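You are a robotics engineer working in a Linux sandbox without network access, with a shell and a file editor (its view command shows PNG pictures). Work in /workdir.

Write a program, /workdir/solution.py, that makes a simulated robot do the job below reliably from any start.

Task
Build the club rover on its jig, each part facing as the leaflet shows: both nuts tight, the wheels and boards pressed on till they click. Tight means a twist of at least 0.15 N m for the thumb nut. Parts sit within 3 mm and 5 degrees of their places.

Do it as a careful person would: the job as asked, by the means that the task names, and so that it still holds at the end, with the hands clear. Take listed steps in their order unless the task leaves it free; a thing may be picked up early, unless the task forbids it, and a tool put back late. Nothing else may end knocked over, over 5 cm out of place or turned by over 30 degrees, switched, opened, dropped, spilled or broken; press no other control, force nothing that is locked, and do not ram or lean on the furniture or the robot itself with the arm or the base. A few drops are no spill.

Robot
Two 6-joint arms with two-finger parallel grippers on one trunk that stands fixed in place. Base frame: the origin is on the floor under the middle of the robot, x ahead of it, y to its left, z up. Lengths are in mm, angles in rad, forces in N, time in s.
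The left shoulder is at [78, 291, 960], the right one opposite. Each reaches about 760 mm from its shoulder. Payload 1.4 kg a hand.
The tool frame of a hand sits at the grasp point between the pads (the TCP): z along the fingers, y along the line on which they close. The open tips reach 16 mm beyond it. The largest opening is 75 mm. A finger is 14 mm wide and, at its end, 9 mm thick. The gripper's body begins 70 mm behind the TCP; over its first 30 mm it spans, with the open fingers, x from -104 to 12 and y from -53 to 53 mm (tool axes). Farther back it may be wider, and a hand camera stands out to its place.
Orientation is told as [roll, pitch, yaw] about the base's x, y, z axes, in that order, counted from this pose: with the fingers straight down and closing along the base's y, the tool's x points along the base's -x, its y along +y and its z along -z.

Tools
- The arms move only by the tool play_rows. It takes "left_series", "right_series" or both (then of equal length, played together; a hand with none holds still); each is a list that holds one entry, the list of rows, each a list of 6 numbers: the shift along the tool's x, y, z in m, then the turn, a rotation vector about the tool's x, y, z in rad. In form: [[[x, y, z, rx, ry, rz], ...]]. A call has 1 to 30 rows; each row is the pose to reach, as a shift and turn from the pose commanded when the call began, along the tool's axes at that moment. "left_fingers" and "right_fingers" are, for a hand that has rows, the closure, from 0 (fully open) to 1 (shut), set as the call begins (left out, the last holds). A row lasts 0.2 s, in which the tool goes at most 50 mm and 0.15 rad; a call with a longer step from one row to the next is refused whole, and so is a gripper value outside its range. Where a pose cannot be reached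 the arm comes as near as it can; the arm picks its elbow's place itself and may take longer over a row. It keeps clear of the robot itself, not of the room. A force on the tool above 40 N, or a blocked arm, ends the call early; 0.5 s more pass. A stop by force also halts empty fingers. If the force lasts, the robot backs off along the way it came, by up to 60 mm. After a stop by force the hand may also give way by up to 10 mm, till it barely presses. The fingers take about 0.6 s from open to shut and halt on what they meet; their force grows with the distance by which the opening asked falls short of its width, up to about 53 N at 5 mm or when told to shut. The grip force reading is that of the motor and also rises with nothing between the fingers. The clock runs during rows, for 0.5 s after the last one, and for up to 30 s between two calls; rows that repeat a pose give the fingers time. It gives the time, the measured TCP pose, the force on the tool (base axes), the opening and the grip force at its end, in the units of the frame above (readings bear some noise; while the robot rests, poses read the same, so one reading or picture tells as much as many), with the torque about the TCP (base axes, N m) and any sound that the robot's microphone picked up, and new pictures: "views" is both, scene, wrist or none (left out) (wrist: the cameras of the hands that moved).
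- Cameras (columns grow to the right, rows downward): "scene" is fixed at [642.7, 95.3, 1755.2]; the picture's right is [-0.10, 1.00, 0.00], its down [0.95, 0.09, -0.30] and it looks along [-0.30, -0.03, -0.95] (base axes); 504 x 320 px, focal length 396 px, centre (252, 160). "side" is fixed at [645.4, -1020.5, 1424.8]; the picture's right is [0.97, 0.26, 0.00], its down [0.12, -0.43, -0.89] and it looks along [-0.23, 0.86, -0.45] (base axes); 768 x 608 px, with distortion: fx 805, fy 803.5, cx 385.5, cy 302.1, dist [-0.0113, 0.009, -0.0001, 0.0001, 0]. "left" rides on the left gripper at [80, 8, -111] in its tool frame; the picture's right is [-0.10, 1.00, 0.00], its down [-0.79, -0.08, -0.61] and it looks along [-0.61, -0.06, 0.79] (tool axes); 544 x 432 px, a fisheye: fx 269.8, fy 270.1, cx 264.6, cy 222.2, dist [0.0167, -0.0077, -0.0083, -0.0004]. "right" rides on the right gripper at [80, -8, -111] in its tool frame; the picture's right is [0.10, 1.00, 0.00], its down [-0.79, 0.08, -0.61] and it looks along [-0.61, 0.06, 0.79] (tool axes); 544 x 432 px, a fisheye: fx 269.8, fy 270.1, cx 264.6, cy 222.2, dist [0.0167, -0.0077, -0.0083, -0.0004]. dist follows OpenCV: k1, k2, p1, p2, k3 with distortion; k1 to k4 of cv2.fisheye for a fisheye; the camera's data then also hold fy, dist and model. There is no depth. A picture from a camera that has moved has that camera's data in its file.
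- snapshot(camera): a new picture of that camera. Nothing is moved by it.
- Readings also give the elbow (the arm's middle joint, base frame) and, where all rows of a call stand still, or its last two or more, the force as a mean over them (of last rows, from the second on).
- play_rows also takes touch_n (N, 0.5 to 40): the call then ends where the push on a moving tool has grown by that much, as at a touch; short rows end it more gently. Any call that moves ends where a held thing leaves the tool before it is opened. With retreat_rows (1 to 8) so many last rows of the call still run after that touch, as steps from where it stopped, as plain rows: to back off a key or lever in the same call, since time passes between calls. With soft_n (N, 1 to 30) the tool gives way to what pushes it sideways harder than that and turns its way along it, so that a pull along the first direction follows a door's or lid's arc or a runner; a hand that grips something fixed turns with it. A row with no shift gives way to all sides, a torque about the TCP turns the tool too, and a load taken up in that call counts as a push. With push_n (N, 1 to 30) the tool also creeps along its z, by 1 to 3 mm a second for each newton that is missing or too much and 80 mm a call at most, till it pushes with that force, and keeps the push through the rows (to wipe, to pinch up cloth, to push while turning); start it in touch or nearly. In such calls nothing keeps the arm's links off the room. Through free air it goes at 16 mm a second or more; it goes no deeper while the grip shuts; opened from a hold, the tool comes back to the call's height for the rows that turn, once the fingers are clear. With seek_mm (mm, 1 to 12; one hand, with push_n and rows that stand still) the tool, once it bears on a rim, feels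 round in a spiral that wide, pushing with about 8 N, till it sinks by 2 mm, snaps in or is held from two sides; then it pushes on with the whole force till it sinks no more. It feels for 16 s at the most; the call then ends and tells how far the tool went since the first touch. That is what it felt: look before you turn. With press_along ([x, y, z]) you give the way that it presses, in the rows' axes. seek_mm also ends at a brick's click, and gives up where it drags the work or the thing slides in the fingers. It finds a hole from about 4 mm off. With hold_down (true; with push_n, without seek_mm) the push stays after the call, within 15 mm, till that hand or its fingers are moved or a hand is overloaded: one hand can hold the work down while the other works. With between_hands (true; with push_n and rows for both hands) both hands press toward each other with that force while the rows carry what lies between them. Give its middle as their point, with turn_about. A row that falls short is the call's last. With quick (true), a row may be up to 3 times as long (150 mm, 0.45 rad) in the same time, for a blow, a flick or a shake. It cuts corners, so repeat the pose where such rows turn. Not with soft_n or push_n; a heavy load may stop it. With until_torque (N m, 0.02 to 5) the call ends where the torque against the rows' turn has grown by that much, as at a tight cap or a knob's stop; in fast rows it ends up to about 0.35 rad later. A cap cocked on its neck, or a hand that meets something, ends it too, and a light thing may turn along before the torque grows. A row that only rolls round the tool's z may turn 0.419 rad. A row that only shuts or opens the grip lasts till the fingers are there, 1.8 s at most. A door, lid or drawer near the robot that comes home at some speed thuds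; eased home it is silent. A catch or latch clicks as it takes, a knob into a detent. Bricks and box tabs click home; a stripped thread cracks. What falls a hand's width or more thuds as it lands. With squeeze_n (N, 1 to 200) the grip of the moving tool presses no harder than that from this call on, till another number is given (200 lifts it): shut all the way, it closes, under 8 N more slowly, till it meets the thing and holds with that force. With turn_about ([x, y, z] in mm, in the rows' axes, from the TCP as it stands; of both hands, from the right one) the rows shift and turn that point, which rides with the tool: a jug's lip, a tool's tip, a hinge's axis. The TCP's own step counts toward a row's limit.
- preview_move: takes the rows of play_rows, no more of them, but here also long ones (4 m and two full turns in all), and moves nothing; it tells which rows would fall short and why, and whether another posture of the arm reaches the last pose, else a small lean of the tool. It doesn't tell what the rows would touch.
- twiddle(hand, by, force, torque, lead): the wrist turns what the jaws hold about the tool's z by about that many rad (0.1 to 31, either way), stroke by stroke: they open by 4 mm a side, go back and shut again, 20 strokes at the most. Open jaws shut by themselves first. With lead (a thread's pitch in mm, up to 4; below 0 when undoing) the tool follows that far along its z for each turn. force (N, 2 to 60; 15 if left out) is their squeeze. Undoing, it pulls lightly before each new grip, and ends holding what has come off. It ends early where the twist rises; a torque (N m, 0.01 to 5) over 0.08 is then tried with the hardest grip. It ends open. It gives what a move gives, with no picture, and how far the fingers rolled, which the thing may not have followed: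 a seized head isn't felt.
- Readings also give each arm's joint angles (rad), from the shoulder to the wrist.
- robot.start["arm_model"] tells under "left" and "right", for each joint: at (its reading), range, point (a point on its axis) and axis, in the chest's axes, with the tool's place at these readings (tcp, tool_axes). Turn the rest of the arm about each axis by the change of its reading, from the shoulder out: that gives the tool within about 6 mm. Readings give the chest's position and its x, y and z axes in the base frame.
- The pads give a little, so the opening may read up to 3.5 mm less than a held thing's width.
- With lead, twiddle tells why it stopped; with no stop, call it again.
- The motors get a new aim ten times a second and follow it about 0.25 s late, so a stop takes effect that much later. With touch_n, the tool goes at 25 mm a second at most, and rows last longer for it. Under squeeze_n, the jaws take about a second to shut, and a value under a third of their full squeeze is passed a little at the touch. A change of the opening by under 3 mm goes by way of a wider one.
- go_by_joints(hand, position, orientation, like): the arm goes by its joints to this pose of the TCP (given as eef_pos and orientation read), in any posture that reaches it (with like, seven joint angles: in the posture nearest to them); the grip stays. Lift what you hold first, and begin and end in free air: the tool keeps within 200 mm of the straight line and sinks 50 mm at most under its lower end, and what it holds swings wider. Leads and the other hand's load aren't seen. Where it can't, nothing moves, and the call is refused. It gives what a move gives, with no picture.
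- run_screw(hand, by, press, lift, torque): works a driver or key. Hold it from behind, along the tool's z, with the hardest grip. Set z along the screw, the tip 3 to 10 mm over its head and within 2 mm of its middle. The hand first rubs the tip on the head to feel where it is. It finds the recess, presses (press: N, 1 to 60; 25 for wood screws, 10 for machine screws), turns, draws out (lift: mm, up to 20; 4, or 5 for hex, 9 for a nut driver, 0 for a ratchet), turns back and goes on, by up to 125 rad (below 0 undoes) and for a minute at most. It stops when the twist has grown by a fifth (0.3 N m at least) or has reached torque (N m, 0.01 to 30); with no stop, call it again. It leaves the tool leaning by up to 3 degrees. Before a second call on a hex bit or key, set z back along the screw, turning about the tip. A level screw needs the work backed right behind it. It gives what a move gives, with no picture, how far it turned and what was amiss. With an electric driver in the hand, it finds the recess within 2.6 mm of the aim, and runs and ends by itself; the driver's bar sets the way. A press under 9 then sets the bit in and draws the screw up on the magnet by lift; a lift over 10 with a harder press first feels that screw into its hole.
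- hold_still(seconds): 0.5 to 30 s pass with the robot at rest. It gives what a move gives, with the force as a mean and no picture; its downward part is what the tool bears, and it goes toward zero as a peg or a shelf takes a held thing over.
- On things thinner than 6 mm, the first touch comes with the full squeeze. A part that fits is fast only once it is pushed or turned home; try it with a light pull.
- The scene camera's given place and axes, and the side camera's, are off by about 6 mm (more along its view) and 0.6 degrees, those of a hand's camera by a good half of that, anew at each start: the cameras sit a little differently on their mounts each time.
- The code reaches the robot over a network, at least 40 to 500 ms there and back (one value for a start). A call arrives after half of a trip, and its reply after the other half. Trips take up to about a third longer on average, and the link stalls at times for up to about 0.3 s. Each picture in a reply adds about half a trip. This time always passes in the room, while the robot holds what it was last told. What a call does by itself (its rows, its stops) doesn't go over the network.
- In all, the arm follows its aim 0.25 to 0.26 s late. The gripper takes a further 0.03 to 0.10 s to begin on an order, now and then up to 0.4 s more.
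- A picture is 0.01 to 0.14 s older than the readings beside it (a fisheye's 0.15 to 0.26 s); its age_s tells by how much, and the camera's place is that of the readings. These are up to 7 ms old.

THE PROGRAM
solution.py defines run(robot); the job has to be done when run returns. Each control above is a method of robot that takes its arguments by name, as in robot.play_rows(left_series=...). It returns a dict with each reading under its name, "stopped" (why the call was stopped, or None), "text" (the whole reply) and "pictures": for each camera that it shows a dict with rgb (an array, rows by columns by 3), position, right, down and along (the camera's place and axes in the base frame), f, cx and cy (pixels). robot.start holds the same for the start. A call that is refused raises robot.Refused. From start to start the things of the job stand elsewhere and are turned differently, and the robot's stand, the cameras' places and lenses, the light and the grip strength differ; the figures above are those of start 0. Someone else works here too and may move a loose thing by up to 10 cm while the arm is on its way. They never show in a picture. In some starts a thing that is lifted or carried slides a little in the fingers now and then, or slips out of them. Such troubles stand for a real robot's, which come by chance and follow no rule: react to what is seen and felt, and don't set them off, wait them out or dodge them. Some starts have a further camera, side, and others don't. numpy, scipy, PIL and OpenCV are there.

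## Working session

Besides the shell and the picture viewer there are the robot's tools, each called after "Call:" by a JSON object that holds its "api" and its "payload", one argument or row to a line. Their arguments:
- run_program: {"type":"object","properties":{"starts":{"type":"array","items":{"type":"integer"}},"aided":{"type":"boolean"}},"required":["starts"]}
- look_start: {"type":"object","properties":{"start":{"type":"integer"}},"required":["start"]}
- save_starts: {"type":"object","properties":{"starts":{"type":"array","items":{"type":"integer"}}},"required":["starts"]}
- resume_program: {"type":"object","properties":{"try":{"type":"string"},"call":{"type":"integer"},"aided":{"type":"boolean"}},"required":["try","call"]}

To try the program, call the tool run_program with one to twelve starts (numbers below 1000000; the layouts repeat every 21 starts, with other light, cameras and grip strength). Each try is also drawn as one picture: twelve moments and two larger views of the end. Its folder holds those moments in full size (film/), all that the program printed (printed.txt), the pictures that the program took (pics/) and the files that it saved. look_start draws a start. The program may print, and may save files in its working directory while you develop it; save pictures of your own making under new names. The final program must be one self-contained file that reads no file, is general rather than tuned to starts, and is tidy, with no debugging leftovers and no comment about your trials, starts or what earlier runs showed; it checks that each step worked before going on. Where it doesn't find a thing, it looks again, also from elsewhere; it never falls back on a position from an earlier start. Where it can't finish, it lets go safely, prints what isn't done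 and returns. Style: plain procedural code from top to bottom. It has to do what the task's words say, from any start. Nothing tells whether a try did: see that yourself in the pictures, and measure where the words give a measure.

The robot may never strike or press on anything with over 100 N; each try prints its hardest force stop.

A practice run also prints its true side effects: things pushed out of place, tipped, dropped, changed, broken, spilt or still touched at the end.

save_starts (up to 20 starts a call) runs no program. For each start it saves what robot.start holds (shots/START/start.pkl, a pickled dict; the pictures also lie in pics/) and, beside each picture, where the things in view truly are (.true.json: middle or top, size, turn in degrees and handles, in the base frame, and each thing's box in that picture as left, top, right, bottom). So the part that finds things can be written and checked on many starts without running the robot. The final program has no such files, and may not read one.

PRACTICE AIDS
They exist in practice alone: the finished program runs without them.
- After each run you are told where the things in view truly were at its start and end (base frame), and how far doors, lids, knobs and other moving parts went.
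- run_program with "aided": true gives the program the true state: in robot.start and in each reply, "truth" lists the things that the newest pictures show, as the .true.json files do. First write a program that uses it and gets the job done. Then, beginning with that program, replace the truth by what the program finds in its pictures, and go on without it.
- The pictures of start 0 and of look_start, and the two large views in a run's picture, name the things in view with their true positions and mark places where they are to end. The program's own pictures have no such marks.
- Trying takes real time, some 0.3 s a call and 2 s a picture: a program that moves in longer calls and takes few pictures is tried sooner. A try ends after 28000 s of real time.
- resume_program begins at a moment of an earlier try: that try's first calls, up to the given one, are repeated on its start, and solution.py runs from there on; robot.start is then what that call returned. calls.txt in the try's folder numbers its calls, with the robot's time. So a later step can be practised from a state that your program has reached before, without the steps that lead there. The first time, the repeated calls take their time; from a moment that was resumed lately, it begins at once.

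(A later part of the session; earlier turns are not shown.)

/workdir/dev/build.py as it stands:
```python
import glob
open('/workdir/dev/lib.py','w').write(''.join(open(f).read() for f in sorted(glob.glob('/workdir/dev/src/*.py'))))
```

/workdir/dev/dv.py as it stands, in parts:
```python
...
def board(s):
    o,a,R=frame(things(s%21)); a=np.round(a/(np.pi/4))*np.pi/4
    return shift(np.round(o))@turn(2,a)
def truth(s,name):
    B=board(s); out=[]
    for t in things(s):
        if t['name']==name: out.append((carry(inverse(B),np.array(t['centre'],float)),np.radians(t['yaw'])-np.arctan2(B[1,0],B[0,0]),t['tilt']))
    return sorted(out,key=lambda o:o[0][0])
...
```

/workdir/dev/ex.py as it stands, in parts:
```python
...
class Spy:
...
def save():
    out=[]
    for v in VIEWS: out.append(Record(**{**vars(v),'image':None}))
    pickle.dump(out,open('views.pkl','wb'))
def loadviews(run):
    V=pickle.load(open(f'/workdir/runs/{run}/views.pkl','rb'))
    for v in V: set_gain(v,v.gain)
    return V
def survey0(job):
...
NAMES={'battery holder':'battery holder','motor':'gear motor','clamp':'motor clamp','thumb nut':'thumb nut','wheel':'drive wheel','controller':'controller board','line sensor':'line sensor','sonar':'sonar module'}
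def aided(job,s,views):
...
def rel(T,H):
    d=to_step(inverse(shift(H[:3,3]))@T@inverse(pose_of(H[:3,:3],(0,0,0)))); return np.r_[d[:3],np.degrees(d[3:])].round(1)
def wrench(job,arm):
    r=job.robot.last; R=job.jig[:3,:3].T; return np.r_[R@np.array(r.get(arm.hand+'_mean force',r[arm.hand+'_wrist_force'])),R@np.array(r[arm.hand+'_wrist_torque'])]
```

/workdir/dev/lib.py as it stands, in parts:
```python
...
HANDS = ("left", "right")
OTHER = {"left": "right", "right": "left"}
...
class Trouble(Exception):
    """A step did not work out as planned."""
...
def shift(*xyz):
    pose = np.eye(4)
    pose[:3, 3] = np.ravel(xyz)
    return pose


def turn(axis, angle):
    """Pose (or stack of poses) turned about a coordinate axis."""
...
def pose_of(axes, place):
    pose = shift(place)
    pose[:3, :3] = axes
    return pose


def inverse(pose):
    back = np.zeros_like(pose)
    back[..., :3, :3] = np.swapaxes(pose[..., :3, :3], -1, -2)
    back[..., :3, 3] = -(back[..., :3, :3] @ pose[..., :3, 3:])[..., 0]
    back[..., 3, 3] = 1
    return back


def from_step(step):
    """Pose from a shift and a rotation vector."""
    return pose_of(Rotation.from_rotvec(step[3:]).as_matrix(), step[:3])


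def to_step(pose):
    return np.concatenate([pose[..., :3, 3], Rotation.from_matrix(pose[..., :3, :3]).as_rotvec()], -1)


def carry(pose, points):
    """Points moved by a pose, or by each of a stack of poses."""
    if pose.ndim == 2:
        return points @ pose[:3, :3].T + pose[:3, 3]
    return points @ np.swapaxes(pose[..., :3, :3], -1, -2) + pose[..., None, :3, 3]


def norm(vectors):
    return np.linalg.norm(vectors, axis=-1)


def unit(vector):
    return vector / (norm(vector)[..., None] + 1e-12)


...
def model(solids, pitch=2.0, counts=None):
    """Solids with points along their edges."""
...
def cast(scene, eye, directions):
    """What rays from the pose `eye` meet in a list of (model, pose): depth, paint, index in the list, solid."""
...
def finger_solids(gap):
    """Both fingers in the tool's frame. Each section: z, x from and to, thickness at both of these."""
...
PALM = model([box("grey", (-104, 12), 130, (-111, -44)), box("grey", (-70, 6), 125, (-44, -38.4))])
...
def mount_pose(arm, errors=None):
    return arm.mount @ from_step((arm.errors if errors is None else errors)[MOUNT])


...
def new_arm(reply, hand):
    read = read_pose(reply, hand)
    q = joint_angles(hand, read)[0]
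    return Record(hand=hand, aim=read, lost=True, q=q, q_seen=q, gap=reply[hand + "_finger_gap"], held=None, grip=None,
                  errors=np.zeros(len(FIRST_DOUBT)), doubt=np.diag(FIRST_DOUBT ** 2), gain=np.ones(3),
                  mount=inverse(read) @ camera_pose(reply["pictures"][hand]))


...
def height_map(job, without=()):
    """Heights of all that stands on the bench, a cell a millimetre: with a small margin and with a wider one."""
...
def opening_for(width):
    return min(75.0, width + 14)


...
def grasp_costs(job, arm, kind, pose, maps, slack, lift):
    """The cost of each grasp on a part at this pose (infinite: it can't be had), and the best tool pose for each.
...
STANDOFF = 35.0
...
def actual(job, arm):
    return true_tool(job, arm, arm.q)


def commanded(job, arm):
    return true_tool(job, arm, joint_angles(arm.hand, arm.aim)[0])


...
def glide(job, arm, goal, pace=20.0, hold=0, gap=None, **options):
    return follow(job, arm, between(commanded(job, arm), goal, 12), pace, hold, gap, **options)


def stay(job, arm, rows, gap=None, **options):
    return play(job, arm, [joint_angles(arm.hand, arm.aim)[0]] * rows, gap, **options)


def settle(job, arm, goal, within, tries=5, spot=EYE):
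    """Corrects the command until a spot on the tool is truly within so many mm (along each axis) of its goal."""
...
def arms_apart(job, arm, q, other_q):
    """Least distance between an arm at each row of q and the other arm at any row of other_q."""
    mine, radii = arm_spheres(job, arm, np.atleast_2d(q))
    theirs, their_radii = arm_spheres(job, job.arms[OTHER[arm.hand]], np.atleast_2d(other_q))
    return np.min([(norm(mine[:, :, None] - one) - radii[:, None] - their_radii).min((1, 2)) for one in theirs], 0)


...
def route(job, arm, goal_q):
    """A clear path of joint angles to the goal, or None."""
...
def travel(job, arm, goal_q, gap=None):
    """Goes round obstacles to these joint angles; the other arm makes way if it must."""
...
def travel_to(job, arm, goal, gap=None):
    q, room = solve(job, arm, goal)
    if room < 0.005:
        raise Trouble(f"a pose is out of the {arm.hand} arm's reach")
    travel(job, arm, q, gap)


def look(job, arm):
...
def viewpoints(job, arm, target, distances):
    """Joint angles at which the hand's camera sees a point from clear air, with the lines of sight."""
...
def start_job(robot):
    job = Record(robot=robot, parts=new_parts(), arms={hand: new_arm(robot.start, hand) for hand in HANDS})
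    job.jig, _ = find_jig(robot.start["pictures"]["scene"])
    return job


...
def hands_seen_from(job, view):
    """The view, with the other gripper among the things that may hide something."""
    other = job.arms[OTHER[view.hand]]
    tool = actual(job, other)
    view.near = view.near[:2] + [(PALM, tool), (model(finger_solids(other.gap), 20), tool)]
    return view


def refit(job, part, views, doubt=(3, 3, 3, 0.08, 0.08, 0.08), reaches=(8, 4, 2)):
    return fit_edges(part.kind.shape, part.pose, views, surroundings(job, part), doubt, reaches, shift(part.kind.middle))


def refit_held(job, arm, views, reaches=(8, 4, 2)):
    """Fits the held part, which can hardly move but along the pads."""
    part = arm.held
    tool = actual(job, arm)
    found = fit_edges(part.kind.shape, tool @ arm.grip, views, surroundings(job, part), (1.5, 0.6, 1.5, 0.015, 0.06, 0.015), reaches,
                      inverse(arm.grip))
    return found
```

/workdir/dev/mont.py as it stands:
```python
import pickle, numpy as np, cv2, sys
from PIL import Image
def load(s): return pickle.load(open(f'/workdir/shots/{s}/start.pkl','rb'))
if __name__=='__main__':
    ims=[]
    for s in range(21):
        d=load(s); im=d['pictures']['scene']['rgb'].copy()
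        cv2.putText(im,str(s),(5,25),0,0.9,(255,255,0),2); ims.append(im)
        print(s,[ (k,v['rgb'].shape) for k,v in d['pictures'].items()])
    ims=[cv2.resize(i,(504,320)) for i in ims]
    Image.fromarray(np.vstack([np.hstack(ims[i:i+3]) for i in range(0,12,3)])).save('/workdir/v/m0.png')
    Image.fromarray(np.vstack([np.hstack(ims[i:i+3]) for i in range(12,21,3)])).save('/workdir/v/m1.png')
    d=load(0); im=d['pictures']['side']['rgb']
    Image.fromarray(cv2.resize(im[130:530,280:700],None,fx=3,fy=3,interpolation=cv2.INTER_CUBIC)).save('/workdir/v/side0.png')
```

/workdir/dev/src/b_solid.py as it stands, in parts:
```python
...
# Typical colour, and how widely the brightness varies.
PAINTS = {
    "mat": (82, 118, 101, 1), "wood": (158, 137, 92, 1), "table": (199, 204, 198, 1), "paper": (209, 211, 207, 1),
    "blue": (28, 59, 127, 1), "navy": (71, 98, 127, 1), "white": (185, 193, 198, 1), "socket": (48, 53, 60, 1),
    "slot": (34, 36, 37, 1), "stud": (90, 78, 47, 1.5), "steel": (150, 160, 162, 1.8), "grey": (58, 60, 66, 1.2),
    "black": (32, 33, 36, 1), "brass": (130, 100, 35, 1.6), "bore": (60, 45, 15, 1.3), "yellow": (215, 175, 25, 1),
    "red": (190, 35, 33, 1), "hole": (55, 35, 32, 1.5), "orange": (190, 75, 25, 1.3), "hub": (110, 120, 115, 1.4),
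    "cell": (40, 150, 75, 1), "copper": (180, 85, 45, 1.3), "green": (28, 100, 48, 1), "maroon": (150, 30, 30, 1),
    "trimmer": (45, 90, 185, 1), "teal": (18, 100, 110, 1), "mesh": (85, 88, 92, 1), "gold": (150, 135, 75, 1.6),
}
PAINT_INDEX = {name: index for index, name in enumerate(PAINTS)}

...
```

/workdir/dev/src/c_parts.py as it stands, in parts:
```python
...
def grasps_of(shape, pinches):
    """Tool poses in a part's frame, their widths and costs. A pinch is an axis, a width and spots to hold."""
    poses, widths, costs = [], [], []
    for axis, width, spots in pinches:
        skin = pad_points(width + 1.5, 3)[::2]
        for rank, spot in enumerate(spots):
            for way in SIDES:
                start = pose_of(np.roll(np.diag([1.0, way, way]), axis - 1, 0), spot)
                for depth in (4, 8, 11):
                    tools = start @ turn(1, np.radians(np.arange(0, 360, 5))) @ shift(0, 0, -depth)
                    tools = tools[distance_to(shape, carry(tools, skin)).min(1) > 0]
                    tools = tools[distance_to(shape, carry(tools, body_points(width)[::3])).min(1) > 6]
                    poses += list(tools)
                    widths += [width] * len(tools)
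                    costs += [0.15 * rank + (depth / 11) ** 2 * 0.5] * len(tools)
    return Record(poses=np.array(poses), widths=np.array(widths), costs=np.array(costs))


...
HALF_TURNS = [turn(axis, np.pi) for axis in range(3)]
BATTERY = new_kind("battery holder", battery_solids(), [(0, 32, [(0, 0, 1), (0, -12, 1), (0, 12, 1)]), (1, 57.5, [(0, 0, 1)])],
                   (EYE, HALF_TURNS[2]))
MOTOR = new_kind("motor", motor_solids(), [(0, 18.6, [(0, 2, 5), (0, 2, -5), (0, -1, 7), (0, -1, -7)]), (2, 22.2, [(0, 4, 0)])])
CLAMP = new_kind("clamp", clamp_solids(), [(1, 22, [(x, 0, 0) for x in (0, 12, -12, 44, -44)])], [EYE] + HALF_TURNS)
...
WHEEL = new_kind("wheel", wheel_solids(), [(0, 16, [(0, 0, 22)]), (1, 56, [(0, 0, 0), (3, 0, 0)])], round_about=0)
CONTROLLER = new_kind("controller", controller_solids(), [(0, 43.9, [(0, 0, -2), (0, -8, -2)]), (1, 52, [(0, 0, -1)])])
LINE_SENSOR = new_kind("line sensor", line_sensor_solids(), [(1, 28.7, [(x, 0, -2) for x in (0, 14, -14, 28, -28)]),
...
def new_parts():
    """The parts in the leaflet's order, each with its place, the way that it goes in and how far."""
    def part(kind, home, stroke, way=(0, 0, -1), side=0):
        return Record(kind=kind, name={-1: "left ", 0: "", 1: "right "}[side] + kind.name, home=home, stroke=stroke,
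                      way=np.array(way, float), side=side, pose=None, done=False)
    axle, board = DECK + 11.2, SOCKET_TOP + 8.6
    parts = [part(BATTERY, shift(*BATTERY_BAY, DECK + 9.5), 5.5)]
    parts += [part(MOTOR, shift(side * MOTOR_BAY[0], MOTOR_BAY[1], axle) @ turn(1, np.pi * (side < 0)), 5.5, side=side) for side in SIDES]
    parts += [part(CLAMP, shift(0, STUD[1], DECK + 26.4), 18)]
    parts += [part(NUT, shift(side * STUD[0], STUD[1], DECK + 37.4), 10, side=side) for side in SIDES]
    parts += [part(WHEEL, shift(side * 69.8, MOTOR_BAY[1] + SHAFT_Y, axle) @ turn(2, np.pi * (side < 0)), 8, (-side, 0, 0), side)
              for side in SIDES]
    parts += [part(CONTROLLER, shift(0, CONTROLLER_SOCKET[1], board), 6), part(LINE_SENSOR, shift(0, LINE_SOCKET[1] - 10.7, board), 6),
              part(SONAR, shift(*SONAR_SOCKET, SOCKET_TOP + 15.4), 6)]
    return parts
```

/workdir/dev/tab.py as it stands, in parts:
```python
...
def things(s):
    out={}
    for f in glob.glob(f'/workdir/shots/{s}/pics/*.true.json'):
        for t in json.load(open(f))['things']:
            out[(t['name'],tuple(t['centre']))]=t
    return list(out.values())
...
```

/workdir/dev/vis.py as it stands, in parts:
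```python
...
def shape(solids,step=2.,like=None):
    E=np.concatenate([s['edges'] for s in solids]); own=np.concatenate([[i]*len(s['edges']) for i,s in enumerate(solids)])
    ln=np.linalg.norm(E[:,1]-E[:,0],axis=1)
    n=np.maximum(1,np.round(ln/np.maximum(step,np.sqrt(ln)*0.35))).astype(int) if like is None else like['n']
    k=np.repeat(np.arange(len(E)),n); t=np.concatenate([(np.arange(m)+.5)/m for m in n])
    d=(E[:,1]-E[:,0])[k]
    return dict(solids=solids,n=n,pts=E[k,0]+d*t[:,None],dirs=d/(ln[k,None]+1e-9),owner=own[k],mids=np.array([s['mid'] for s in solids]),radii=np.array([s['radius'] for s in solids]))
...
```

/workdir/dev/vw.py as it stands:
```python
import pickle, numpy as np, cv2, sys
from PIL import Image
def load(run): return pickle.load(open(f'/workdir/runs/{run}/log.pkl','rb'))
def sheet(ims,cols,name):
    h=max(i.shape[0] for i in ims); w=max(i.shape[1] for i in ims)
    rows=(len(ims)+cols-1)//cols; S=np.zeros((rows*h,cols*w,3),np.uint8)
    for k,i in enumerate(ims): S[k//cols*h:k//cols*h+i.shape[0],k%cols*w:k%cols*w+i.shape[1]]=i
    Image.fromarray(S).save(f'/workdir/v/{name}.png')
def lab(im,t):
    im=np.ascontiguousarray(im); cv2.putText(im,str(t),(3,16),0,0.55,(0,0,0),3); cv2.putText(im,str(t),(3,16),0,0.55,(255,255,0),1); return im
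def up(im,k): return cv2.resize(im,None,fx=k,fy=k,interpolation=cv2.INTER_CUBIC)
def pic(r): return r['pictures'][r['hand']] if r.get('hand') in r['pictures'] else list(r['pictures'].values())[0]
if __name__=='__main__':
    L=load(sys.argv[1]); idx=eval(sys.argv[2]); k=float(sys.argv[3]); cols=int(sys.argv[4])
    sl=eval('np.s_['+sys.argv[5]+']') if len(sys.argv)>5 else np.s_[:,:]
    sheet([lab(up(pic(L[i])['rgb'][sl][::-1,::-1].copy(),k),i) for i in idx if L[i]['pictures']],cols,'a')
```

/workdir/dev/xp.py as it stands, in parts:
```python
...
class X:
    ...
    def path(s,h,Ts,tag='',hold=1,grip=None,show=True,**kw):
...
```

```bash
cd /workdir/dev; export OMP_NUM_THREADS=1 OPENBLAS_NUM_THREADS=1
python3 - <<'E'
import re
p='src/c_parts.py'; s=open(p).read()
s=s.replace("for depth in (4, 8, 11):","for depth in (4, 8, 12):").replace("(depth / 11) ** 2 * 0.5","(depth / 12) ** 2 * 0.5")
s=s.replace("[(0, 32, [(0, 0, 1), (0, -12, 1), (0, 12, 1)]), (1, 57.5, [(0, 0, 1)])]","[(0, 32, [(0, y, 1.5) for y in (0, -6, 6, -12, 12)]), (1, 57.5, [(0, 0, 1)])]")
s=s.replace("[(0, 18.6, [(0, 2, 5), (0, 2, -5), (0, -1, 7), (0, -1, -7)]), (2, 22.2, [(0, 4, 0)])]","[(0, 18.6, [(0, y, z) for y in (1, -3) for z in (4, -4)]), (2, 22.2, [(0, 4, 0)])]")
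s=s.replace("[(0, 43.9, [(0, 0, -2), (0, -8, -2)]), (1, 52, [(0, 0, -1)])]","[(0, 43.9, [(0, 0, -1), (0, -8, -1)]), (1, 52, [(0, 0, -1)])]")
s=s.replace("def part(kind, home, stroke, way=(0, 0, -1), side=0):","def part(kind, home, stroke, drop, way=(0, 0, -1), side=0):").replace("stroke=stroke,\n","stroke=stroke, drop=drop,\n")
s=s.replace("DECK + 9.5), 5.5)","DECK + 9.5), 5.5, 2)").replace("(side < 0)), 5.5, side","(side < 0)), 5.5, 2, side").replace("26.4), 18)","26.4), 18, 7)").replace("37.4), 10, side","37.4), 10, 0, side").replace("8, (-side, 0, 0)","8, 0, (-side, 0, 0)").replace("board), 6)","board), 6, 2)").replace("15.4), 6)","15.4), 6, 0)")
open(p,'w').write(s)
p='src/b_solid.py'; s=open(p).read()
a=s.index('PAINTS = {'); b=s.index('PAINT_INDEX')
s=s[:a]+'''PAINTS = {
    "mat": (82, 118, 101, 1), "wood": (158, 137, 92, 1), "table": (199, 204, 198, 1), "paper": (209, 211, 207, 1),
    "blue": (28, 59, 127, 1), "navy": (71, 98, 127, 1), "white": (195, 203, 205, 1.2), "socket": (48, 53, 60, 1),
    "slot": (34, 36, 37, 1), "stud": (90, 78, 47, 1.5), "steel": (120, 128, 124, 2.2), "grey": (58, 60, 66, 1.2),
    "black": (30, 31, 33, 1.1), "brass": (105, 83, 29, 2), "bore": (55, 42, 15, 1.3), "yellow": (225, 188, 28, 1.2),
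    "red": (190, 35, 33, 1.1), "hole": (55, 35, 32, 1.5), "orange": (175, 74, 26, 1.3), "hub": (100, 106, 100, 1.4),
    "cell": (43, 143, 77, 1.1), "copper": (180, 85, 45, 1.3), "green": (29, 90, 46, 1.1), "maroon": (142, 31, 28, 1.1),
    "trimmer": (45, 90, 185, 1), "teal": (25, 86, 92, 1.2), "mesh": (70, 76, 79, 1.2), "gold": (150, 135, 75, 1.6),
}
'''+s[b:]
open(p,'w').write(s)
E
cat > src/j_handle.py <<'E'


# ---------------------------------------------------------------- picking up and putting in

def seats(part):
    """Poses in which the hand may bring a part to its place, with their costs. The clamp's holes allow a slant."""
    seat = shift(-part.way * part.drop) @ part.home
    slants = (0, 4, -4, 8, -8) if part.kind is CLAMP else (0,)
    return [(seat @ turn(0, np.radians(slant)), abs(slant) / 8) for slant in slants]


def seat_costs(job, arm, part, maps):
    """For each grasp the cost of bringing the part to its place, and the tool's pose there."""
    options = [(*grasp_costs(job, arm, part.kind, seat, maps, 2, -part.way * (part.stroke + 8 - part.drop)), extra)
               for seat, extra in seats(part)]
    costs, tools = np.array([cost + extra for cost, _, extra in options]), np.array([tool for _, tool, _ in options])
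    return costs.min(0), tools[costs.argmin(0), np.arange(costs.shape[1])]


def between_pads(grasp, tool):
    """The pose that a part takes in the hand: the pads set its side and two of its angles."""
    step = to_step(inverse(grasp) @ tool) * (1, 0, 1, 0, 1, 0)
    return inverse(grasp @ from_step(step))


def pick(job, arm, part, grasp, width):
    travel_to(job, arm, part.pose @ grasp @ shift(0, 0, -STANDOFF), opening_for(width))
    found = refit(job, part, [look(job, arm)], (1, 1, 0.5, 0.02, 0.02, 0.02), (6, 3, 2))
    print("pick", part.name, arm.hand, round(found.score, 2), to_step(inverse(part.pose) @ found.pose)[:3].round(1))
    part.pose = found.pose
    goal = part.pose @ grasp
    glide(job, arm, goal, 15)
    settle(job, arm, goal, 1.2, 2)
    grip = between_pads(grasp, inverse(part.pose) @ actual(job, arm))
    stay(job, arm, 3, 0)
    print(" gap", arm.gap, width)
    if not width - 5 < arm.gap < width + 2.5:
        raise Trouble(f"the {part.name} is not between the fingers")
    arm.held, arm.grip = part, grip
    glide(job, arm, shift(0, 0, 25) @ commanded(job, arm), 12)


def check_grip(job, arm, views):
    found = refit_held(job, arm, views)
    grip = inverse(actual(job, arm)) @ found.pose
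    change = to_step(grip @ inverse(arm.grip))
    print(" grip", round(found.score, 2), found.count, change[:3].round(1), np.degrees(change[3:]).round(1))
    arm.grip, arm.held.pose = grip, found.pose


def release(job, arm, by=5):
    part, arm.held = arm.held, None
    stay(job, arm, 2, min(75, arm.gap + by + 1))
    return part
E
python3 build.py
cat > t_reach.py <<'E'
from dv import *
from mont import load as ld
import time
def fake(s):
    d=ld(s); return Record(parts=new_parts(),jig=board(s),arms={h:new_arm(d,h) for h in HANDS})
def show(T,kind=None): 
    z=T[:3,2]; return f"c{'XYZ'[abs(T[:3,1]).argmax()]} t{np.degrees(np.arccos(-z[2])):.0f}@{np.degrees(np.arctan2(z[1],z[0])):.0f}"
if __name__=='__main__':
  for s in(0,1,11,3,4,5,9,12,14,15,19):
    job=fake(s); t=time.time(); out=[]
    for p in job.parts:
        maps=height_map(job); o=p.name[:9]
        for h,arm in job.arms.items():
            c,T=seat_costs(job,arm,p,maps); i=c.argmin()
            if np.isfinite(c[i]): o+=f" {h[0].upper()}{c[i]:.1f} {show(T[i],p.kind)}"
        out.append(o); p.pose=p.home
    print(s,round(time.time()-t,1),' | '.join(out))
  print([len(p.kind.grasps.poses) for p in job.parts])
E
python3 t_reach.py
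```

```text
0 9.3 battery h L0.8 cY t0@0 | left moto L1.8 cX t30@90 R2.1 cX t45@90 | right mot L1.6 cX t15@90 R1.9 cX t45@90 | clamp L0.3 cY t10@0 | left thum L0.5 cX t0@0 R1.1 cX t50@90 | right thu L0.5 cX t0@0 R1.1 cX t50@90 | left whee L0.4 cY t29@-29 R1.2 cZ t45@90 | right whe L0.4 cY t15@-0 R1.1 cY t45@97 | controlle L0.6 cY t10@0 R1.0 cX t30@90 | line sens L0.6 cY t5@0 R0.8 cY t5@0 | sonar L0.2 cX t5@90 R0.3 cX t40@90
1 3.5 battery h L0.9 cY t0@180 | left moto L1.8 cX t30@90 R3.3 cX t60@90 | right mot L1.7 cX t30@90 R1.9 cX t40@90 | clamp L0.4 cY t10@0 R0.9 cY t60@180 | left thum L0.6 cY t0@0 R1.1 cX t50@135 | right thu L0.7 cX t20@60 R1.0 cX t40@135 | left whee L0.2 cY t5@180 | right whe L0.4 cY t18@56 R0.9 cY t50@180 | controlle L0.6 cX t10@90 R1.2 cY t35@180 | line sens L0.6 cY t5@0 R0.8 cY t20@180 | sonar L0.1 cX t10@90 R0.4 cX t40@90
11 2.3 battery h | left moto L1.9 cX t35@90 R2.0 cX t40@90 | right mot L2.0 cX t50@90 R1.7 cX t30@90 | clamp L1.1 cY t60@0 R0.9 cY t45@-180 | left thum L1.0 cX t35@60 R1.0 cX t40@120 | right thu L1.0 cX t45@60 R0.9 cX t35@120 | left whee L0.6 cY t18@56 R1.5 cZ t45@97 | right whe R0.5 cY t18@124 | controlle L0.9 cX t25@90 R0.8 cX t20@90 | line sens L0.8 cY t10@0 R0.6 cY t5@180 | sonar L0.3 cX t40@90 R0.3 cX t10@90
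3 2.2 battery h R1.3 cY t15@180 | left moto L2.0 cX t35@90 | right mot L1.8 cX t35@90 R1.4 cX t10@90 | clamp R0.4 cY t25@180 | left thum L1.0 cX t40@105 R0.9 cY t25@165 | right thu L1.0 cX t40@90 R0.6 cX t0@0 | left whee L0.7 cY t30@100 R1.8 cY t42@-163 | right whe L0.5 cY t30@90 R0.4 cY t29@-151 | controlle L0.8 cX t20@90 R0.7 cY t15@180 | line sens L0.6 cY t5@180 R0.6 cY t10@180 | sonar L0.2 cX t10@90 R0.3 cX t5@90
4 3.5 battery h L1.6 cX t20@90 R0.9 cY t5@180 | left moto L1.9 cX t30@90 R1.6 cX t10@90 | right mot L1.7 cX t30@90 R1.4 cX t10@90 | clamp L2.0 cY t8@90 R0.3 cY t15@180 | left thum L0.9 cX t25@90 R0.6 cX t0@-90 | right thu L0.8 cX t25@90 R0.5 cX t0@0 | left whee L0.4 cY t30@90 R0.5 cY t20@180 | right whe L0.4 cY t30@100 R0.4 cY t29@-151 | controlle L0.6 cX t10@90 R0.6 cY t10@180 | line sens L0.6 cY t0@0 R0.6 cY t5@180 | sonar L0.2 cX t10@90 R0.2 cX t0@-90
5 2.3 battery h R1.5 cY t15@180 | left moto L2.2 cX t50@90 R1.9 cX t30@90 | right mot R1.7 cX t30@90 | clamp L2.6 cY t60@5 R0.8 cY t35@180 | left thum L1.1 cX t50@60 R0.9 cX t25@105 | right thu L1.3 cY t55@45 R0.8 cX t25@105 | left whee L1.0 cY t41@41 R0.5 cY t30@100 | right whe R0.4 cY t16@109 | controlle L1.4 cX t45@90 R0.6 cX t15@90 | line sens L1.0 cY t50@0 R0.6 cY t5@180 | sonar L0.5 cX t40@90 R0.2 cX t10@90
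9 2.4 battery h L1.7 cX t20@90 | left moto L1.9 cX t30@90 R2.5 cX t55@90 | right mot L1.8 cX t35@90 R1.9 cX t45@90 | clamp L0.8 cY t40@0 R1.8 cY t60@178 | left thum L0.9 cX t25@75 R1.2 cX t50@135 | right thu L0.9 cX t35@60 R1.1 cX t45@120 | left whee L0.4 cY t18@56 | right whe L0.7 cY t31@71 R1.0 cY t41@139 | controlle L0.7 cX t15@90 R1.2 cX t35@90 | line sens L0.6 cY t5@0 R0.8 cY t15@180 | sonar L0.2 cX t10@90 R0.4 cX t40@90
12 2.3 battery h R1.8 cX t20@90 | left moto L2.0 cX t40@90 R1.9 cX t35@90 | right mot L2.2 cX t55@90 R1.7 cX t30@90 | clamp L1.6 cY t60@0 R0.8 cY t40@180 | left thum L1.0 cX t45@60 R0.9 cX t35@120 | right thu L1.1 cX t50@60 R0.9 cX t25@105 | left whee L1.0 cY t31@71 R0.7 cY t31@109 | right whe R0.4 cY t18@124 | controlle L1.1 cX t35@90 R0.7 cX t15@90 | line sens L0.9 cY t30@0 R0.6 cY t5@180 | sonar L0.4 cX t40@90 R0.2 cX t10@90
14 2.2 battery h | left moto L1.9 cX t30@90 R2.2 cX t50@90 | right mot L1.9 cX t40@90 R1.8 cX t35@90 | clamp L0.9 cY t45@0 R1.1 cY t60@180 | left thum L0.9 cX t35@60 R1.1 cX t45@120 | right thu L1.0 cX t40@60 R1.0 cX t40@120 | left whee L0.5 cY t18@56 | right whe L1.5 cY t45@90 R0.7 cY t18@124 | controlle L0.8 cX t15@90 R1.0 cX t25@90 | line sens L0.6 cY t5@0 R0.7 cY t10@180 | sonar L0.2 cX t10@90 R0.3 cX t40@90
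15 2.5 battery h L1.4 cY t15@-0 | left moto L1.7 cX t15@90 R2.1 cX t45@90 | right mot L3.0 cX t55@90 R2.0 cX t45@90 | clamp L0.4 cY t25@0 | left thum L0.7 cY t20@30 R1.1 cX t50@90 | right thu L0.9 cY t30@30 R1.1 cX t50@75 | left whee L0.4 cY t29@-29 R1.1 cZ t45@83 | right whe L2.3 cY t35@0 R1.3 cY t45@90 | controlle L0.7 cX t10@90 R1.0 cX t30@90 | line sens L0.8 cY t10@0 R0.8 cY t10@0 | sonar L0.2 cX t10@90 R0.3 cX t40@90
19 4.5 battery h L0.8 cY t0@0 | left moto L1.8 cX t30@90 | right mot L1.7 cX t30@90 R2.0 cX t45@90 | clamp L0.3 cY t5@-0 R0.8 cY t55@180 | left thum L0.5 cY t0@-15 R1.1 cX t50@135 | right thu L0.5 cY t0@0 R1.0 cX t40@135 | left whee L0.2 cY t5@180 | right whe L0.2 cY t10@0 R0.7 cY t40@180 | controlle L0.6 cX t5@90 R1.2 cY t35@180 | line sens L0.6 cY t0@0 R0.8 cY t20@180 | sonar L0.1 cX t5@90 R0.5 cX t40@90
[2592, 1670, 1670, 1856, 864, 864, 1242, 1242, 1296, 2001, 1814]
```

```bash
cd /workdir; head -8 runs/011_start11/calls.txt; tail -3 runs/011_start11/calls.txt; python3 - <<'E'
import sys; sys.path.insert(0,'/workdir/dev')
from ex import *
V=loadviews('011_start11'); print([v.call for v in V])
E
grep -n snapshot runs/011_start11/calls.txt | head -5; cat runs/011_start11/printed.txt | tail -12
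```

```text
1 1.9 s go_by_joints
2 4.5 s play_rows
3 5.4 s go_by_joints
4 8.0 s play_rows
5 12.5 s play_rows
6 12.6 s snapshot
7 14.8 s play_rows
8 14.9 s snapshot
99 115.6 s play_rows
100 116.5 s play_rows
101 116.6 s snapshot
[6, 8, 10, 13, 15, 17, 20, 28, 31, 39, 42, 50, 53, 61, 64, 72, 76, 86, 91, 101]
6:6 12.6 s snapshot
8:8 14.9 s snapshot
10:10 17.2 s snapshot
13:13 25.0 s snapshot
15:15 27.3 s snapshot
left [np.float64(0.55), np.float64(0.55), np.float64(0.59)] True [-0.18 -2.35  3.48]
right [np.float64(0.58), np.float64(0.51), np.float64(0.59)] True [ 1.09 -0.28 -0.44]
battery holder 0.52 [-1.3 -1.  -0.1]; left motor 0.57 [-1.  -1.2  0.2]; right motor 0.57 [-0.2  0.2 -0.2]; clamp 0.47 [-0.7 -1.1 -0.3]; left thumb nut 0.68 [-0.5 -0.9 -0.5]; right thumb nut 0.6 [-0.6 -1.3 -0.6]; left wheel 0.7 [-1.2 -1.2 -0.2]; right wheel 0.68 [ 1.1 -0.9 -0.3]; controller 0.57 [ 1.4 -0.7 -2.7]; line sensor 0.46 [0.4 0.2 3.7]; sonar 0.54 [-0.4 -0.7  0.9]; 
t 32.9
0 0.61 [np.float64(19.5), np.float64(17.0), np.float64(16.0), np.float64(15.8), np.float64(15.6), np.float64(15.6), np.float64(15.5)] 16.0 tilt 0.5 roll 0.3 cam 126.1 [ 0.2   1.7   7.1  -0.09 -0.15  0.04]
20 0.57 [np.float64(17.9), np.float64(17.7), np.float64(16.5), np.float64(16.5), np.float64(16.5), np.float64(16.0), np.float64(15.9)] 17.2 tilt 20.5 roll 0.3 cam 92.2 [ 1.6  -1.8  10.3  -0.19 -0.15 -0.02]
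40 0.46 [np.float64(18.1), np.float64(16.2), np.float64(15.8), np.float64(15.6), np.float64(15.3), np.float64(15.1), np.float64(15.0)] 16.9 tilt 42.9 roll 1.0 cam 42.0 [ 2.29 -4.41  7.7  -0.07 -0.15 -0.04]
-20 0.7 [np.float64(19.9), np.float64(18.3), np.float64(18.0), np.float64(18.1), np.float64(17.6), np.float64(17.0), np.float64(16.8)] 17.3 tilt -20.0 roll -0.3 cam 149.5 [ 2.09 -2.8   6.9   0.16 -0.    0.05]
52 0.51 [np.float64(18.7), np.float64(15.2), np.float64(14.7), np.float64(14.8), np.float64(14.5), np.float64(14.5), np.float64(14.4)] 15.3 tilt 55.1 roll 1.8 cam 11.2 [ 1.6  -1.1   4.1   0.02 -0.04  0.02]
side [np.float64(11.3), np.float64(8.1), np.float64(8.2), np.float64(7.3), np.float64(7.0), np.float64(7.0), np.float64(6.3), np.float64(6.1), np.float64(5.7)] 8.298219375276016 12.381298406589508
front [np.float64(16.8), np.float64(16.5), np.float64(16.3), np.float64(15.7), np.float64(15.3), np.float64(15.2), np.float64(14.3), np.float64(13.8), np.float64(12.5)] 13.002248096624882 14.098457302681254
```

```bash
cd /workdir/dev; export OMP_NUM_THREADS=1 OPENBLAS_NUM_THREADS=1
python3 - <<'E'
p='src/c_parts.py'; s=open(p).read()
s=s.replace("[(0, y, 1.5) for y in (0, -6, 6, -12, 12)]","[(0, y, z) for z in (1.5, 3.5) for y in (0, -8, 8)]")
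open(p,'w').write(s)
E
cat >> src/j_handle.py <<'E'


def watch(job, arm, target):
    """The other hand's view of a point from the side while this hand works there, or None."""
    other, tool = job.arms[OTHER[arm.hand]], actual(job, arm)
    q, sights, fars = viewpoints(job, other, target, (170, 210, 260, 320))
    own = unit(target - (tool @ mount_pose(arm))[:3, 3])
    hidden = cast([(PALM, tool), (model(finger_solids(arm.gap + 10), 20), tool)], shift(target), -sights)[0] < 500
    cost = fars / 150 - 1.5 * norm(np.cross(sights, own)) + 0.15 * norm(q - other.q) + 0.7 * hidden
    cost[arms_apart(job, other, q, arm.q) < 40] = np.inf
    for index in np.argsort(cost)[:4]:
        if np.isfinite(cost[index]) and route(job, other, q[index]) is not None:
            travel(job, other, q[index])
            return hands_seen_from(job, look(job, other))
    return None
E
python3 build.py
cat >> ex.py <<'E'
def ckpt(job,name):
    d=dict(jig=job.jig,n=job.robot.n,parts=[{k:v for k,v in vars(p).items() if k in('pose','done')} for p in job.parts],
      arms={h:{**vars(a),'held':None if a.held is None else [p is a.held for p in job.parts].index(True)} for h,a in job.arms.items()})
    pickle.dump(d,open(f'ck_{name}.pkl','wb')); print('CKPT',name,job.robot.n,'t',job.robot.last['time_s'])
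def restore(robot,run,name):
    d=pickle.load(open(f'/workdir/runs/{run}/ck_{name}.pkl','rb')); job=Record(robot=Spy(robot) if robot else None,jig=d['jig'],parts=new_parts(),arms={})
    if robot: job.robot.n=d['n']
    for p,e in zip(job.parts,d['parts']): vars(p).update(e)
    for h,a in d['arms'].items():
        job.arms[h]=Record(**a)
        if a['held'] is not None: job.arms[h].held=job.parts[a['held']]
    return job
def layout(robot):
    T=robot.start['truth']; T=T['things'] if isinstance(T,dict) else T
    c=np.array([t['centre'] for t in T if t['name']=='battery holder'][0])
    return int(np.argmin([norm(c-[t['centre'] for t in things(s) if t['name']=='battery holder'][0]) for s in range(21)]))
def show(T):
    z=T[:3,2]; return f"c{'XYZ'[abs(T[:3,1]).argmax()]} t{np.degrees(np.arccos(-z[2])):.0f}@{np.degrees(np.arctan2(z[1],z[0])):.0f}"
def direct(job,part):
    maps=height_map(job,[part]); best=None
    for arm in job.arms.values():
        a,A=grasp_costs(job,arm,part.kind,part.pose,maps,5,(0,0,25)); b,B=seat_costs(job,arm,part,maps); i=(a+b).argmin()
        if np.isfinite(a[i]+b[i]) and (best is None or a[i]+b[i]<best[0]): best=(a[i]+b[i],arm,i,A[i],B[i])
    return best
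E
cat > ../solution.py <<'E'
import sys; sys.path.insert(0,'/workdir/dev')
from ex import *
def put(job,part):
    c,arm,i,A,B=direct(job,part); g=part.kind.grasps; G=g.poses[i]; print('##',part.name,arm.hand,show(A),show(B))
    part.pose=A@inverse(G); seat=B@inverse(G)
    pick(job,arm,part,G,g.widths[i]); up=-part.way
    at=lambda h: shift(up*(h-part.drop))@seat@inverse(arm.grip)
    travel_to(job,arm,at(part.stroke+10))
    v=look(job,arm); check_grip(job,arm,[v]); w=watch(job,arm,carry(part.pose,part.kind.middle))
    if w: check_grip(job,arm,[v,w])
    glide(job,arm,at(part.stroke+3),10); print(' settled',settle(job,arm,at(part.stroke+3),(.4,.4,1.5)),rel(part.pose,seat))
    for h in (part.stroke-1,part.drop,part.drop-2):
        glide(job,arm,shift(up*((at(h)-commanded(job,arm))[:3,3]@up))@commanded(job,arm),6); print(' ',h,rel(part.pose,seat),wrench(job,arm))
    release(job,arm); glide(job,arm,commanded(job,arm)@shift(0,0,-40),15)
    vs=[look(job,arm)]+([hands_seen_from(job,look(job,job.arms[OTHER[arm.hand]]))] if w else [])
    T=seat@inverse(pose_of(seat[:3,:3],(0,0,0)))@pose_of(np.round(seat[:3,:3]),(0,0,0)); T[:3,3]=part.home[:3,3]; part.pose=T
    f=refit(job,part,vs); part.pose=f.pose; print(' end',round(f.score,2),rel(f.pose,T))
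def run(robot):
  try:
    s=layout(robot); job=start_job(Spy(robot)); vs=survey0(job); aided(job,s,vs); ckpt(job,'0')
    for k in range(4): put(job,job.parts[k]); ckpt(job,str(k+1))
  finally: save()
E
python3 - <<'E'
from t_reach import *
from ex import *
for s in (19,11,1,9):
    job=fake(s)
    for p in job.parts[:4]:
        c,a,t=truth(s,NAMES[p.kind.name])[max(p.side,0)]
        p.pose=shift(c)@(turn(2,a) if p.kind is BATTERY else pose_of(p.home[:3,:3],(0,0,0)))@shift(-p.kind.middle)
    for p in job.parts[:4]:
        b=direct(job,p); print(s,p.name,b and (round(b[0],1),b[1].hand,show(b[3]),show(b[4]))); p.pose=p.home
E
```

```text
19 battery holder (np.float64(3.0), 'left', 'cX t20@113', 'cX t20@90')
19 left motor (np.float64(3.8), 'left', 'cX t30@90', 'cX t30@90')
19 right motor (np.float64(3.4), 'left', 'cX t30@90', 'cX t30@90')
19 clamp (np.float64(0.6), 'left', 'cY t0@0', 'cY t0@0')
11 battery holder (np.float64(3.1), 'left', 'cX t35@85', 'cX t35@90')
11 left motor (np.float64(3.1), 'left', 'cX t30@90', 'cX t30@90')
11 right motor (np.float64(2.7), 'right', 'cX t30@90', 'cX t30@90')
11 clamp (np.float64(2.8), 'left', 'cY t35@-0', 'cY t35@6')
1 battery holder (np.float64(1.5), 'left', 'cX t0@90', 'cY t0@180')
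1 left motor (np.float64(3.0), 'left', 'cX t30@90', 'cX t30@90')
1 right motor (np.float64(2.7), 'left', 'cX t30@90', 'cX t30@90')
1 clamp (np.float64(0.8), 'left', 'cY t0@0', 'cY t0@0')
9 battery holder (np.float64(2.5), 'left', 'cX t20@98', 'cX t20@90')
9 left motor (np.float64(3.0), 'left', 'cX t30@90', 'cX t30@90')
9 right motor (np.float64(2.8), 'left', 'cX t30@90', 'cX t30@90')
9 clamp (np.float64(1.8), 'left', 'cY t30@0', 'cY t30@0')
```

Call:
{"api": "run_program", "payload": {
  "starts": [19,11],
  "aided": true
}}

```text
start 19: the program ran to its end; ended at 152 s after 101 calls; force stops 0; side effects: none; picture: runs/012_start19/film.png
truly, at the start (base frame, mm): battery holder middle [569.0, 185.0, 760.0], turned -67.0 degrees; gear motor middle [351.0, 336.0, 761.0], turned 80.0 degrees; gear motor middle [351.0, 23.0, 761.0], turned 99.0 degrees; motor clamp middle [346.0, 440.0, 762.0], turned -90.0 degrees; thumb nut middle [430.0, 324.0, 757.0], turned 31.0 degrees; thumb nut middle [384.0, 550.0, 749.0], turned 176.0 degrees; drive wheel middle [490.0, 340.0, 778.0], turned 180.0 degrees; drive wheel middle [490.0, 20.0, 778.0], turned 0.0 degrees; controller board middle [486.0, -80.0, 772.0], turned -90.0 degrees; line sensor middle [311.0, -178.0, 762.0], turned 133.0 degrees; sonar module middle [612.0, -113.0, 748.0], turned 102.0 degrees; rover chassis middle [425.0, 180.0, 787.0], turned -90.0 degrees; green work board middle [416.0, 180.0, 757.0], turned -90.0 degrees; knurled nut middle [519.0, -245.0, 757.0], turned 180.0 degrees; rover leaflet middle [712.0, 201.0, 873.0], turned -90.0 degrees
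truly, at the end (base frame, mm): battery holder middle [473.0, 181.0, 784.0], turned -90.0 degrees; gear motor middle [472.0, 234.0, 785.0], turned 75.0 degrees; gear motor middle [472.0, 131.0, 792.0], turned -92.0 degrees; motor clamp middle [481.0, 180.0, 803.0], turned 89.0 degrees; thumb nut middle [430.0, 324.0, 757.0], turned 31.0 degrees; thumb nut middle [384.0, 550.0, 749.0], turned 176.0 degrees; drive wheel middle [490.0, 340.0, 778.0], turned 180.0 degrees; drive wheel middle [490.0, 20.0, 778.0], turned 0.0 degrees; controller board middle [486.0, -80.0, 772.0], turned -90.0 degrees; line sensor middle [311.0, -178.0, 762.0], turned 133.0 degrees; sonar module middle [612.0, -113.0, 748.0], turned 102.0 degrees; rover chassis middle [425.0, 180.0, 787.0], turned -90.0 degrees; green work board middle [416.0, 180.0, 757.0], turned -90.0 degrees; rover leaflet middle [712.0, 201.0, 873.0], turned -90.0 degrees; red banana plug middle [520.0, 560.0, 746.0], turned 94.0 degrees; knurled nut middle [519.0, -245.0, 757.0], turned 180.0 degrees
[ 1.41  1.68 -1.68]
battery holder 0.52 [ 0.4  0.1 -1.7]; left motor 0.59 [-1.2 -1.6 -0.3]; right motor 0.61 [ 0.4 -1.5 -1. ]; clamp 0.49 [-0.8 -0.9  0.3]; left thumb nut 0.61 [-0.4 -1.4  0.4]; right thumb nut 0.65 [-0.8 -0.7 -0.7]; left wheel 0.61 [-0.9 -1.1 -0.6]; right wheel 0.71 [ 0.8 -0.7 -0.6]; controller 0.63 [ 0.8 -0.3 -0.6]; line sensor 0.59 [ 1.  -1.3  1.2]; sonar 0.49 [ 1.3 -0.9 -1.8]; 
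CKPT 0 18 t 33.9
## battery holder left cX t21@116 cX t20@90
pick battery holder left 0.59 [0.2 0.4 0.2]
 gap 30.8 32.0
 grip 0.59 221 [-2.2 -0.2 -1. ] [ 0.2  0.1 -0.4]
 grip 0.57 386 [ 0.2 -0.1 -0.9] [-0.1  0.4  0.1]
 settled False [-2.3  0.7 16.5  0.3  0.7  0.5]
  4.5 [-1.9  0.4 17.4  0.3  0.7  0.5] [0.21 3.1  6.8  0.15 0.14 0.09]
  2 [-2.9  0.4 17.2  0.3  0.7  0.6] [ 0.69 -1.2  10.9   0.19  0.2   0.16]
  0 [-2.7  0.4 17.1  0.3  0.7  0.5] [ 0.19 -2.2  11.9   0.22  0.22  0.18]
 end 0.55 [ 0.4 -0.2 -0.1  0.6 -1.6 -0.1]
CKPT 1 38 t 65.6
## left motor left cX t29@89 cX t30@90
pick left motor left 0.59 [-0.2 -0.5  0.5]
 gap 17.6 18.6
 grip 0.39 146 [ 0.1 -0.   0.7] [-0.   0.9 -0.2]
 grip 0.43 324 [-0.6  0.2  0.3] [ 0.3  0.1 -0.1]
 settled True [-0.3  0.2  6.5  0.  -0.   0.1]
  4.5 [-0.4  0.2  6.5  0.  -0.   0.1] [-0.8  -0.3   2.1   0.06 -0.13 -0.03]
  2 [-0.5  0.3  6.1  0.  -0.   0.1] [-0.5   0.5   6.   -0.04 -0.16 -0.05]
  0 [ 0.   0.3  5.7  0.  -0.   0.1] [-1.01 -1.8   7.3  -0.04 -0.23 -0.05]
 end 0.51 [-0.6 -0.6 -1.3  1.   2.4 -0. ]
CKPT 2 56 t 84.1
## right motor left cX t31@91 cX t30@90
pick right motor left 0.57 [-0.6  0.  -0.2]
 gap 17.9 18.6
 grip 0.47 144 [-0.8 -0.1 -0.5] [-0.8  0.8 -0.1]
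 grip 0.46 341 [-1.6  0.1  1.4] [ 0.4 -0.3 -0.1]
 settled True [ 0.1  0.4  6.7 -0.  -0.1  0. ]
  4.5 [-0.1  0.4  6.3 -0.  -0.1  0. ] [-0.21 -2.    2.3   0.03  0.03  0.04]
  2 [-0.   0.4  6.1 -0.  -0.1  0. ] [-0.51 -2.4   2.4   0.06  0.05 -0.  ]
  0 [-0.1  0.4  5.8 -0.  -0.1  0. ] [ 0.69 -2.1   6.7  -0.03  0.12  0.05]
 end 0.27 [-0.8  0.8  2.3  2.6 10.2 -0.7]
CKPT 3 78 t 115.4
## clamp left cY t2@61 cY t0@0
pick clamp left 0.55 [0.1 0.  0.1]
 gap 20.8 22
 grip 0.6 74 [ 0.6 -0.2 -0.5] [ 0.  -0.9 -0.1]
 grip 0.52 185 [-0.1 -0.7  0.1] [ 0.2 -0.6 -0. ]
 settled False [ 0.8  0.6 14.2  0.3  0.1  0. ]
  17 [ 1.1  0.1 13.4  0.1  0.1  0. ] [ 3.34  9.59 -0.4  -0.09  0.06 -0.04]
  7 [ 0.6 -0.4  4.3 -0.1  0.2  0. ] [ 0.62  4.9   0.3  -0.05  0.05  0.  ]
  5 [ 0.4 -0.3  2.7  0.   0.2  0. ] [ 0.4   0.5   1.3  -0.05  0.01  0.01]
 end 0.58 [ 0.5 -0.5  1.7 -0.8 -2.9 -0.6]
CKPT 4 101 t 151.1

start 11: the program ran to its end; ended at 154 s after 106 calls; force stops 0; side effects: none; picture: runs/012_start11/film.png
truly, at the start (base frame, mm): battery holder middle [544.0, 262.0, 760.0], turned 85.0 degrees; gear motor middle [451.0, 136.0, 761.0], turned 85.0 degrees; gear motor middle [450.0, -177.0, 761.0], turned 95.0 degrees; motor clamp middle [446.0, 240.0, 762.0], turned -90.0 degrees; thumb nut middle [395.0, 314.0, 757.0], turned 9.0 degrees; thumb nut middle [390.0, 72.0, 757.0], turned 83.0 degrees; drive wheel middle [590.0, 140.0, 778.0], turned 180.0 degrees; drive wheel middle [590.0, -180.0, 778.0], turned 0.0 degrees; controller board middle [537.0, -370.0, 762.0], turned 54.0 degrees; line sensor middle [345.0, -249.0, 752.0], turned -97.0 degrees; sonar module middle [421.0, -313.0, 758.0], turned 86.0 degrees; knurled nut middle [619.0, -445.0, 757.0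], turned 180.0 degrees; yellow banana plug middle [620.0, 464.0, 746.0], turned 91.0 degrees; yellow banana plug middle [620.0, 424.0, 746.0], turned -95.0 degrees; black banana plug middle [620.0, 488.0, 746.0], turned 112.0 degrees; red banana plug middle [620.0, 400.0, 746.0], turned 117.0 degrees
truly, at the end (base frame, mm): battery holder middle [568.0, -21.0, 787.0], turned 90.0 degrees; gear motor middle [572.0, 32.0, 785.0], turned 51.0 degrees; gear motor middle [572.0, -74.0, 785.0], turned 162.0 degrees; motor clamp middle [582.0, -20.0, 800.0], turned -91.0 degrees; thumb nut middle [395.0, 314.0, 757.0], turned 9.0 degrees; thumb nut middle [390.0, 72.0, 757.0], turned 83.0 degrees; drive wheel middle [590.0, 140.0, 778.0], turned 180.0 degrees; drive wheel middle [590.0, -180.0, 778.0], turned 0.0 degrees; controller board middle [537.0, -370.0, 762.0], turned 54.0 degrees; line sensor middle [345.0, -249.0, 752.0], turned -97.0 degrees; sonar module middle [421.0, -313.0, 758.0], turned 86.0 degrees; rover chassis middle [526.0, -20.0, 787.0], turned -90.0 degrees; green work board middle [516.0, -20.0, 757.0], turned -90.0 degrees; rover leaflet middle [800.0, -29.0, 873.0], turned -88.0 degrees; knurled nut middle [619.0, -445.0, 757.0], turned 180.0 degrees; red banana plug middle [620.0, 360.0, 746.0], turned 94.0 degrees
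 1.06 -0.14 -0.47]
battery holder 0.53 [-1.3 -1.   0.1]; left motor 0.58 [-1.  -1.2  0.3]; right motor 0.58 [-0.2  0.1 -0.2]; clamp 0.48 [-0.7 -1.  -0.1]; left thumb nut 0.62 [-1.  -1.7 -2.2]; right thumb nut 0.62 [-0.6 -1.1 -0. ]; left wheel 0.71 [-1.2 -1.2  0.1]; right wheel 0.68 [ 1.  -0.9 -0.3]; controller 0.59 [ 1.1 -0.7 -1.5]; line sensor 0.48 [0.5 0.3 3.6]; sonar 0.51 [-0.3 -1.   0.8]; 
CKPT 0 18 t 33.1
## battery holder left cX t35@88 cX t35@90
pick battery holder left 0.65 [ 0.7  0.4 -1.2]
 gap 30.6 32.0
 grip 0.44 201 [-0.8  0.  -0.4] [-0.2 -0.3 -0.5]
 grip 0.5 352 [-1.2 -0.2  0.1] [ 0.   0.  -0.2]
 settled False [ 0.2 -1.1  6.4 -0.1  0.  -0.1]
  4.5 [ 0.1 -0.8  6.  -0.1  0.  -0.1] [-0.31 -4.6   1.6   0.1  -0.05  0.  ]
  2 [ 0.2 -0.8  5.7 -0.1  0.  -0.1] [-0.   -1.6   2.7   0.06 -0.05 -0.02]
  0 [ 0.3 -0.9  5.6 -0.1  0.  -0.1] [-3.91 -6.29  2.4   0.16 -0.17 -0.01]
 end 0.54 [-0.5 -7.6  3.7 -6.6 -0.1  0.1]
CKPT 1 41 t 67.1
## left motor left cX t33@88 cX t30@90
pick left motor left 0.64 [ 0.3 -0.9  1.1]
 gap 17.8 18.6
 grip 0.38 144 [ 1.  -0.1  0.5] [0.3 0.8 0.6]
 grip 0.48 314 [ 0.  -0.1 -0.2] [0.2 0.1 0. ]
 settled False [ 0.5  2.8 24.7  0.5 -0.3 -0.3]
  4.5 [ 1.   2.5 24.5  0.5 -0.3 -0.4] [-0.7  -0.9   6.5  -0.04 -0.07 -0.04]
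  2 [ 1.3  2.5 24.4  0.6 -0.3 -0.4] [ 0.1   0.4   8.   -0.01 -0.12 -0.02]
  0 [ 1.1  2.7 24.3  0.7 -0.4 -0.4] [-0.2   0.1   9.1  -0.02 -0.13 -0.05]
 end 0.49 [0.1 0.8 1.9 6.8 1.3 0.5]
CKPT 2 58 t 86.3
## right motor right cX t32@93 cX t30@90
pick right motor right 0.59 [ 0.2 -0.8 -0.9]
 gap 17.8 18.6
 grip 0.37 151 [-0.2 -0.1  1. ] [1.1 1.  0.5]
 grip 0.42 273 [ 0.4 -0.2 -1.5] [ 0.4  0.3 -0.1]
 settled False [-0.1 -1.2  6.4 -0.   0.2 -0. ]
  4.5 [-1.3 -1.5  6.6  0.1  0.2  0.1] [-0.1   2.    1.7  -0.09  0.07  0.08]
  2 [-0.9 -1.2  5.9 -0.   0.2  0.1] [ 3.09 -5.81  4.3   0.1   0.12  0.08]
  0 [-0.1 -1.   6.1  0.   0.2 -0. ] [ 2.39 -3.51  3.3   0.08  0.11  0.02]
 end 0.57 [ 0.6 -1.2 -0.5  0.8 -2.8 -0.3]
CKPT 3 81 t 117.2
## clamp right cY t40@179 cY t40@-180
pick clamp right 0.55 [0.3 0.  0.1]
 gap 20.7 22
 grip 0.34 53 [-0.2 -0.1  0. ] [ 0.1 -0.3 -0.1]
 grip 0.47 162 [-1.2  1.5  1.6] [-0.8 -0.4  0.4]
 settled False [-1.6  2.  17.8  0.4  0.2 -0. ]
  17 [-0.3 -0.7  6.9 -0.4 -0.1  0.1] [-1.09  5.3  -0.1  -0.12  0.01 -0.  ]
  7 [-1.3 -0.9  2.5 -0.4 -0.1  0.1] [-0.48  7.2  -0.4  -0.01  0.04  0.07]
  5 [-1.5 -1.  -0.9 -0.1  0.   0.2] [-3.06 17.81 -0.3  -0.2  -0.02 -0.  ]
 end 0.6 [-0.2  0.2 -0.5 -1.   0.3 -1.4]
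CKPT 4 106 t 153.3
```

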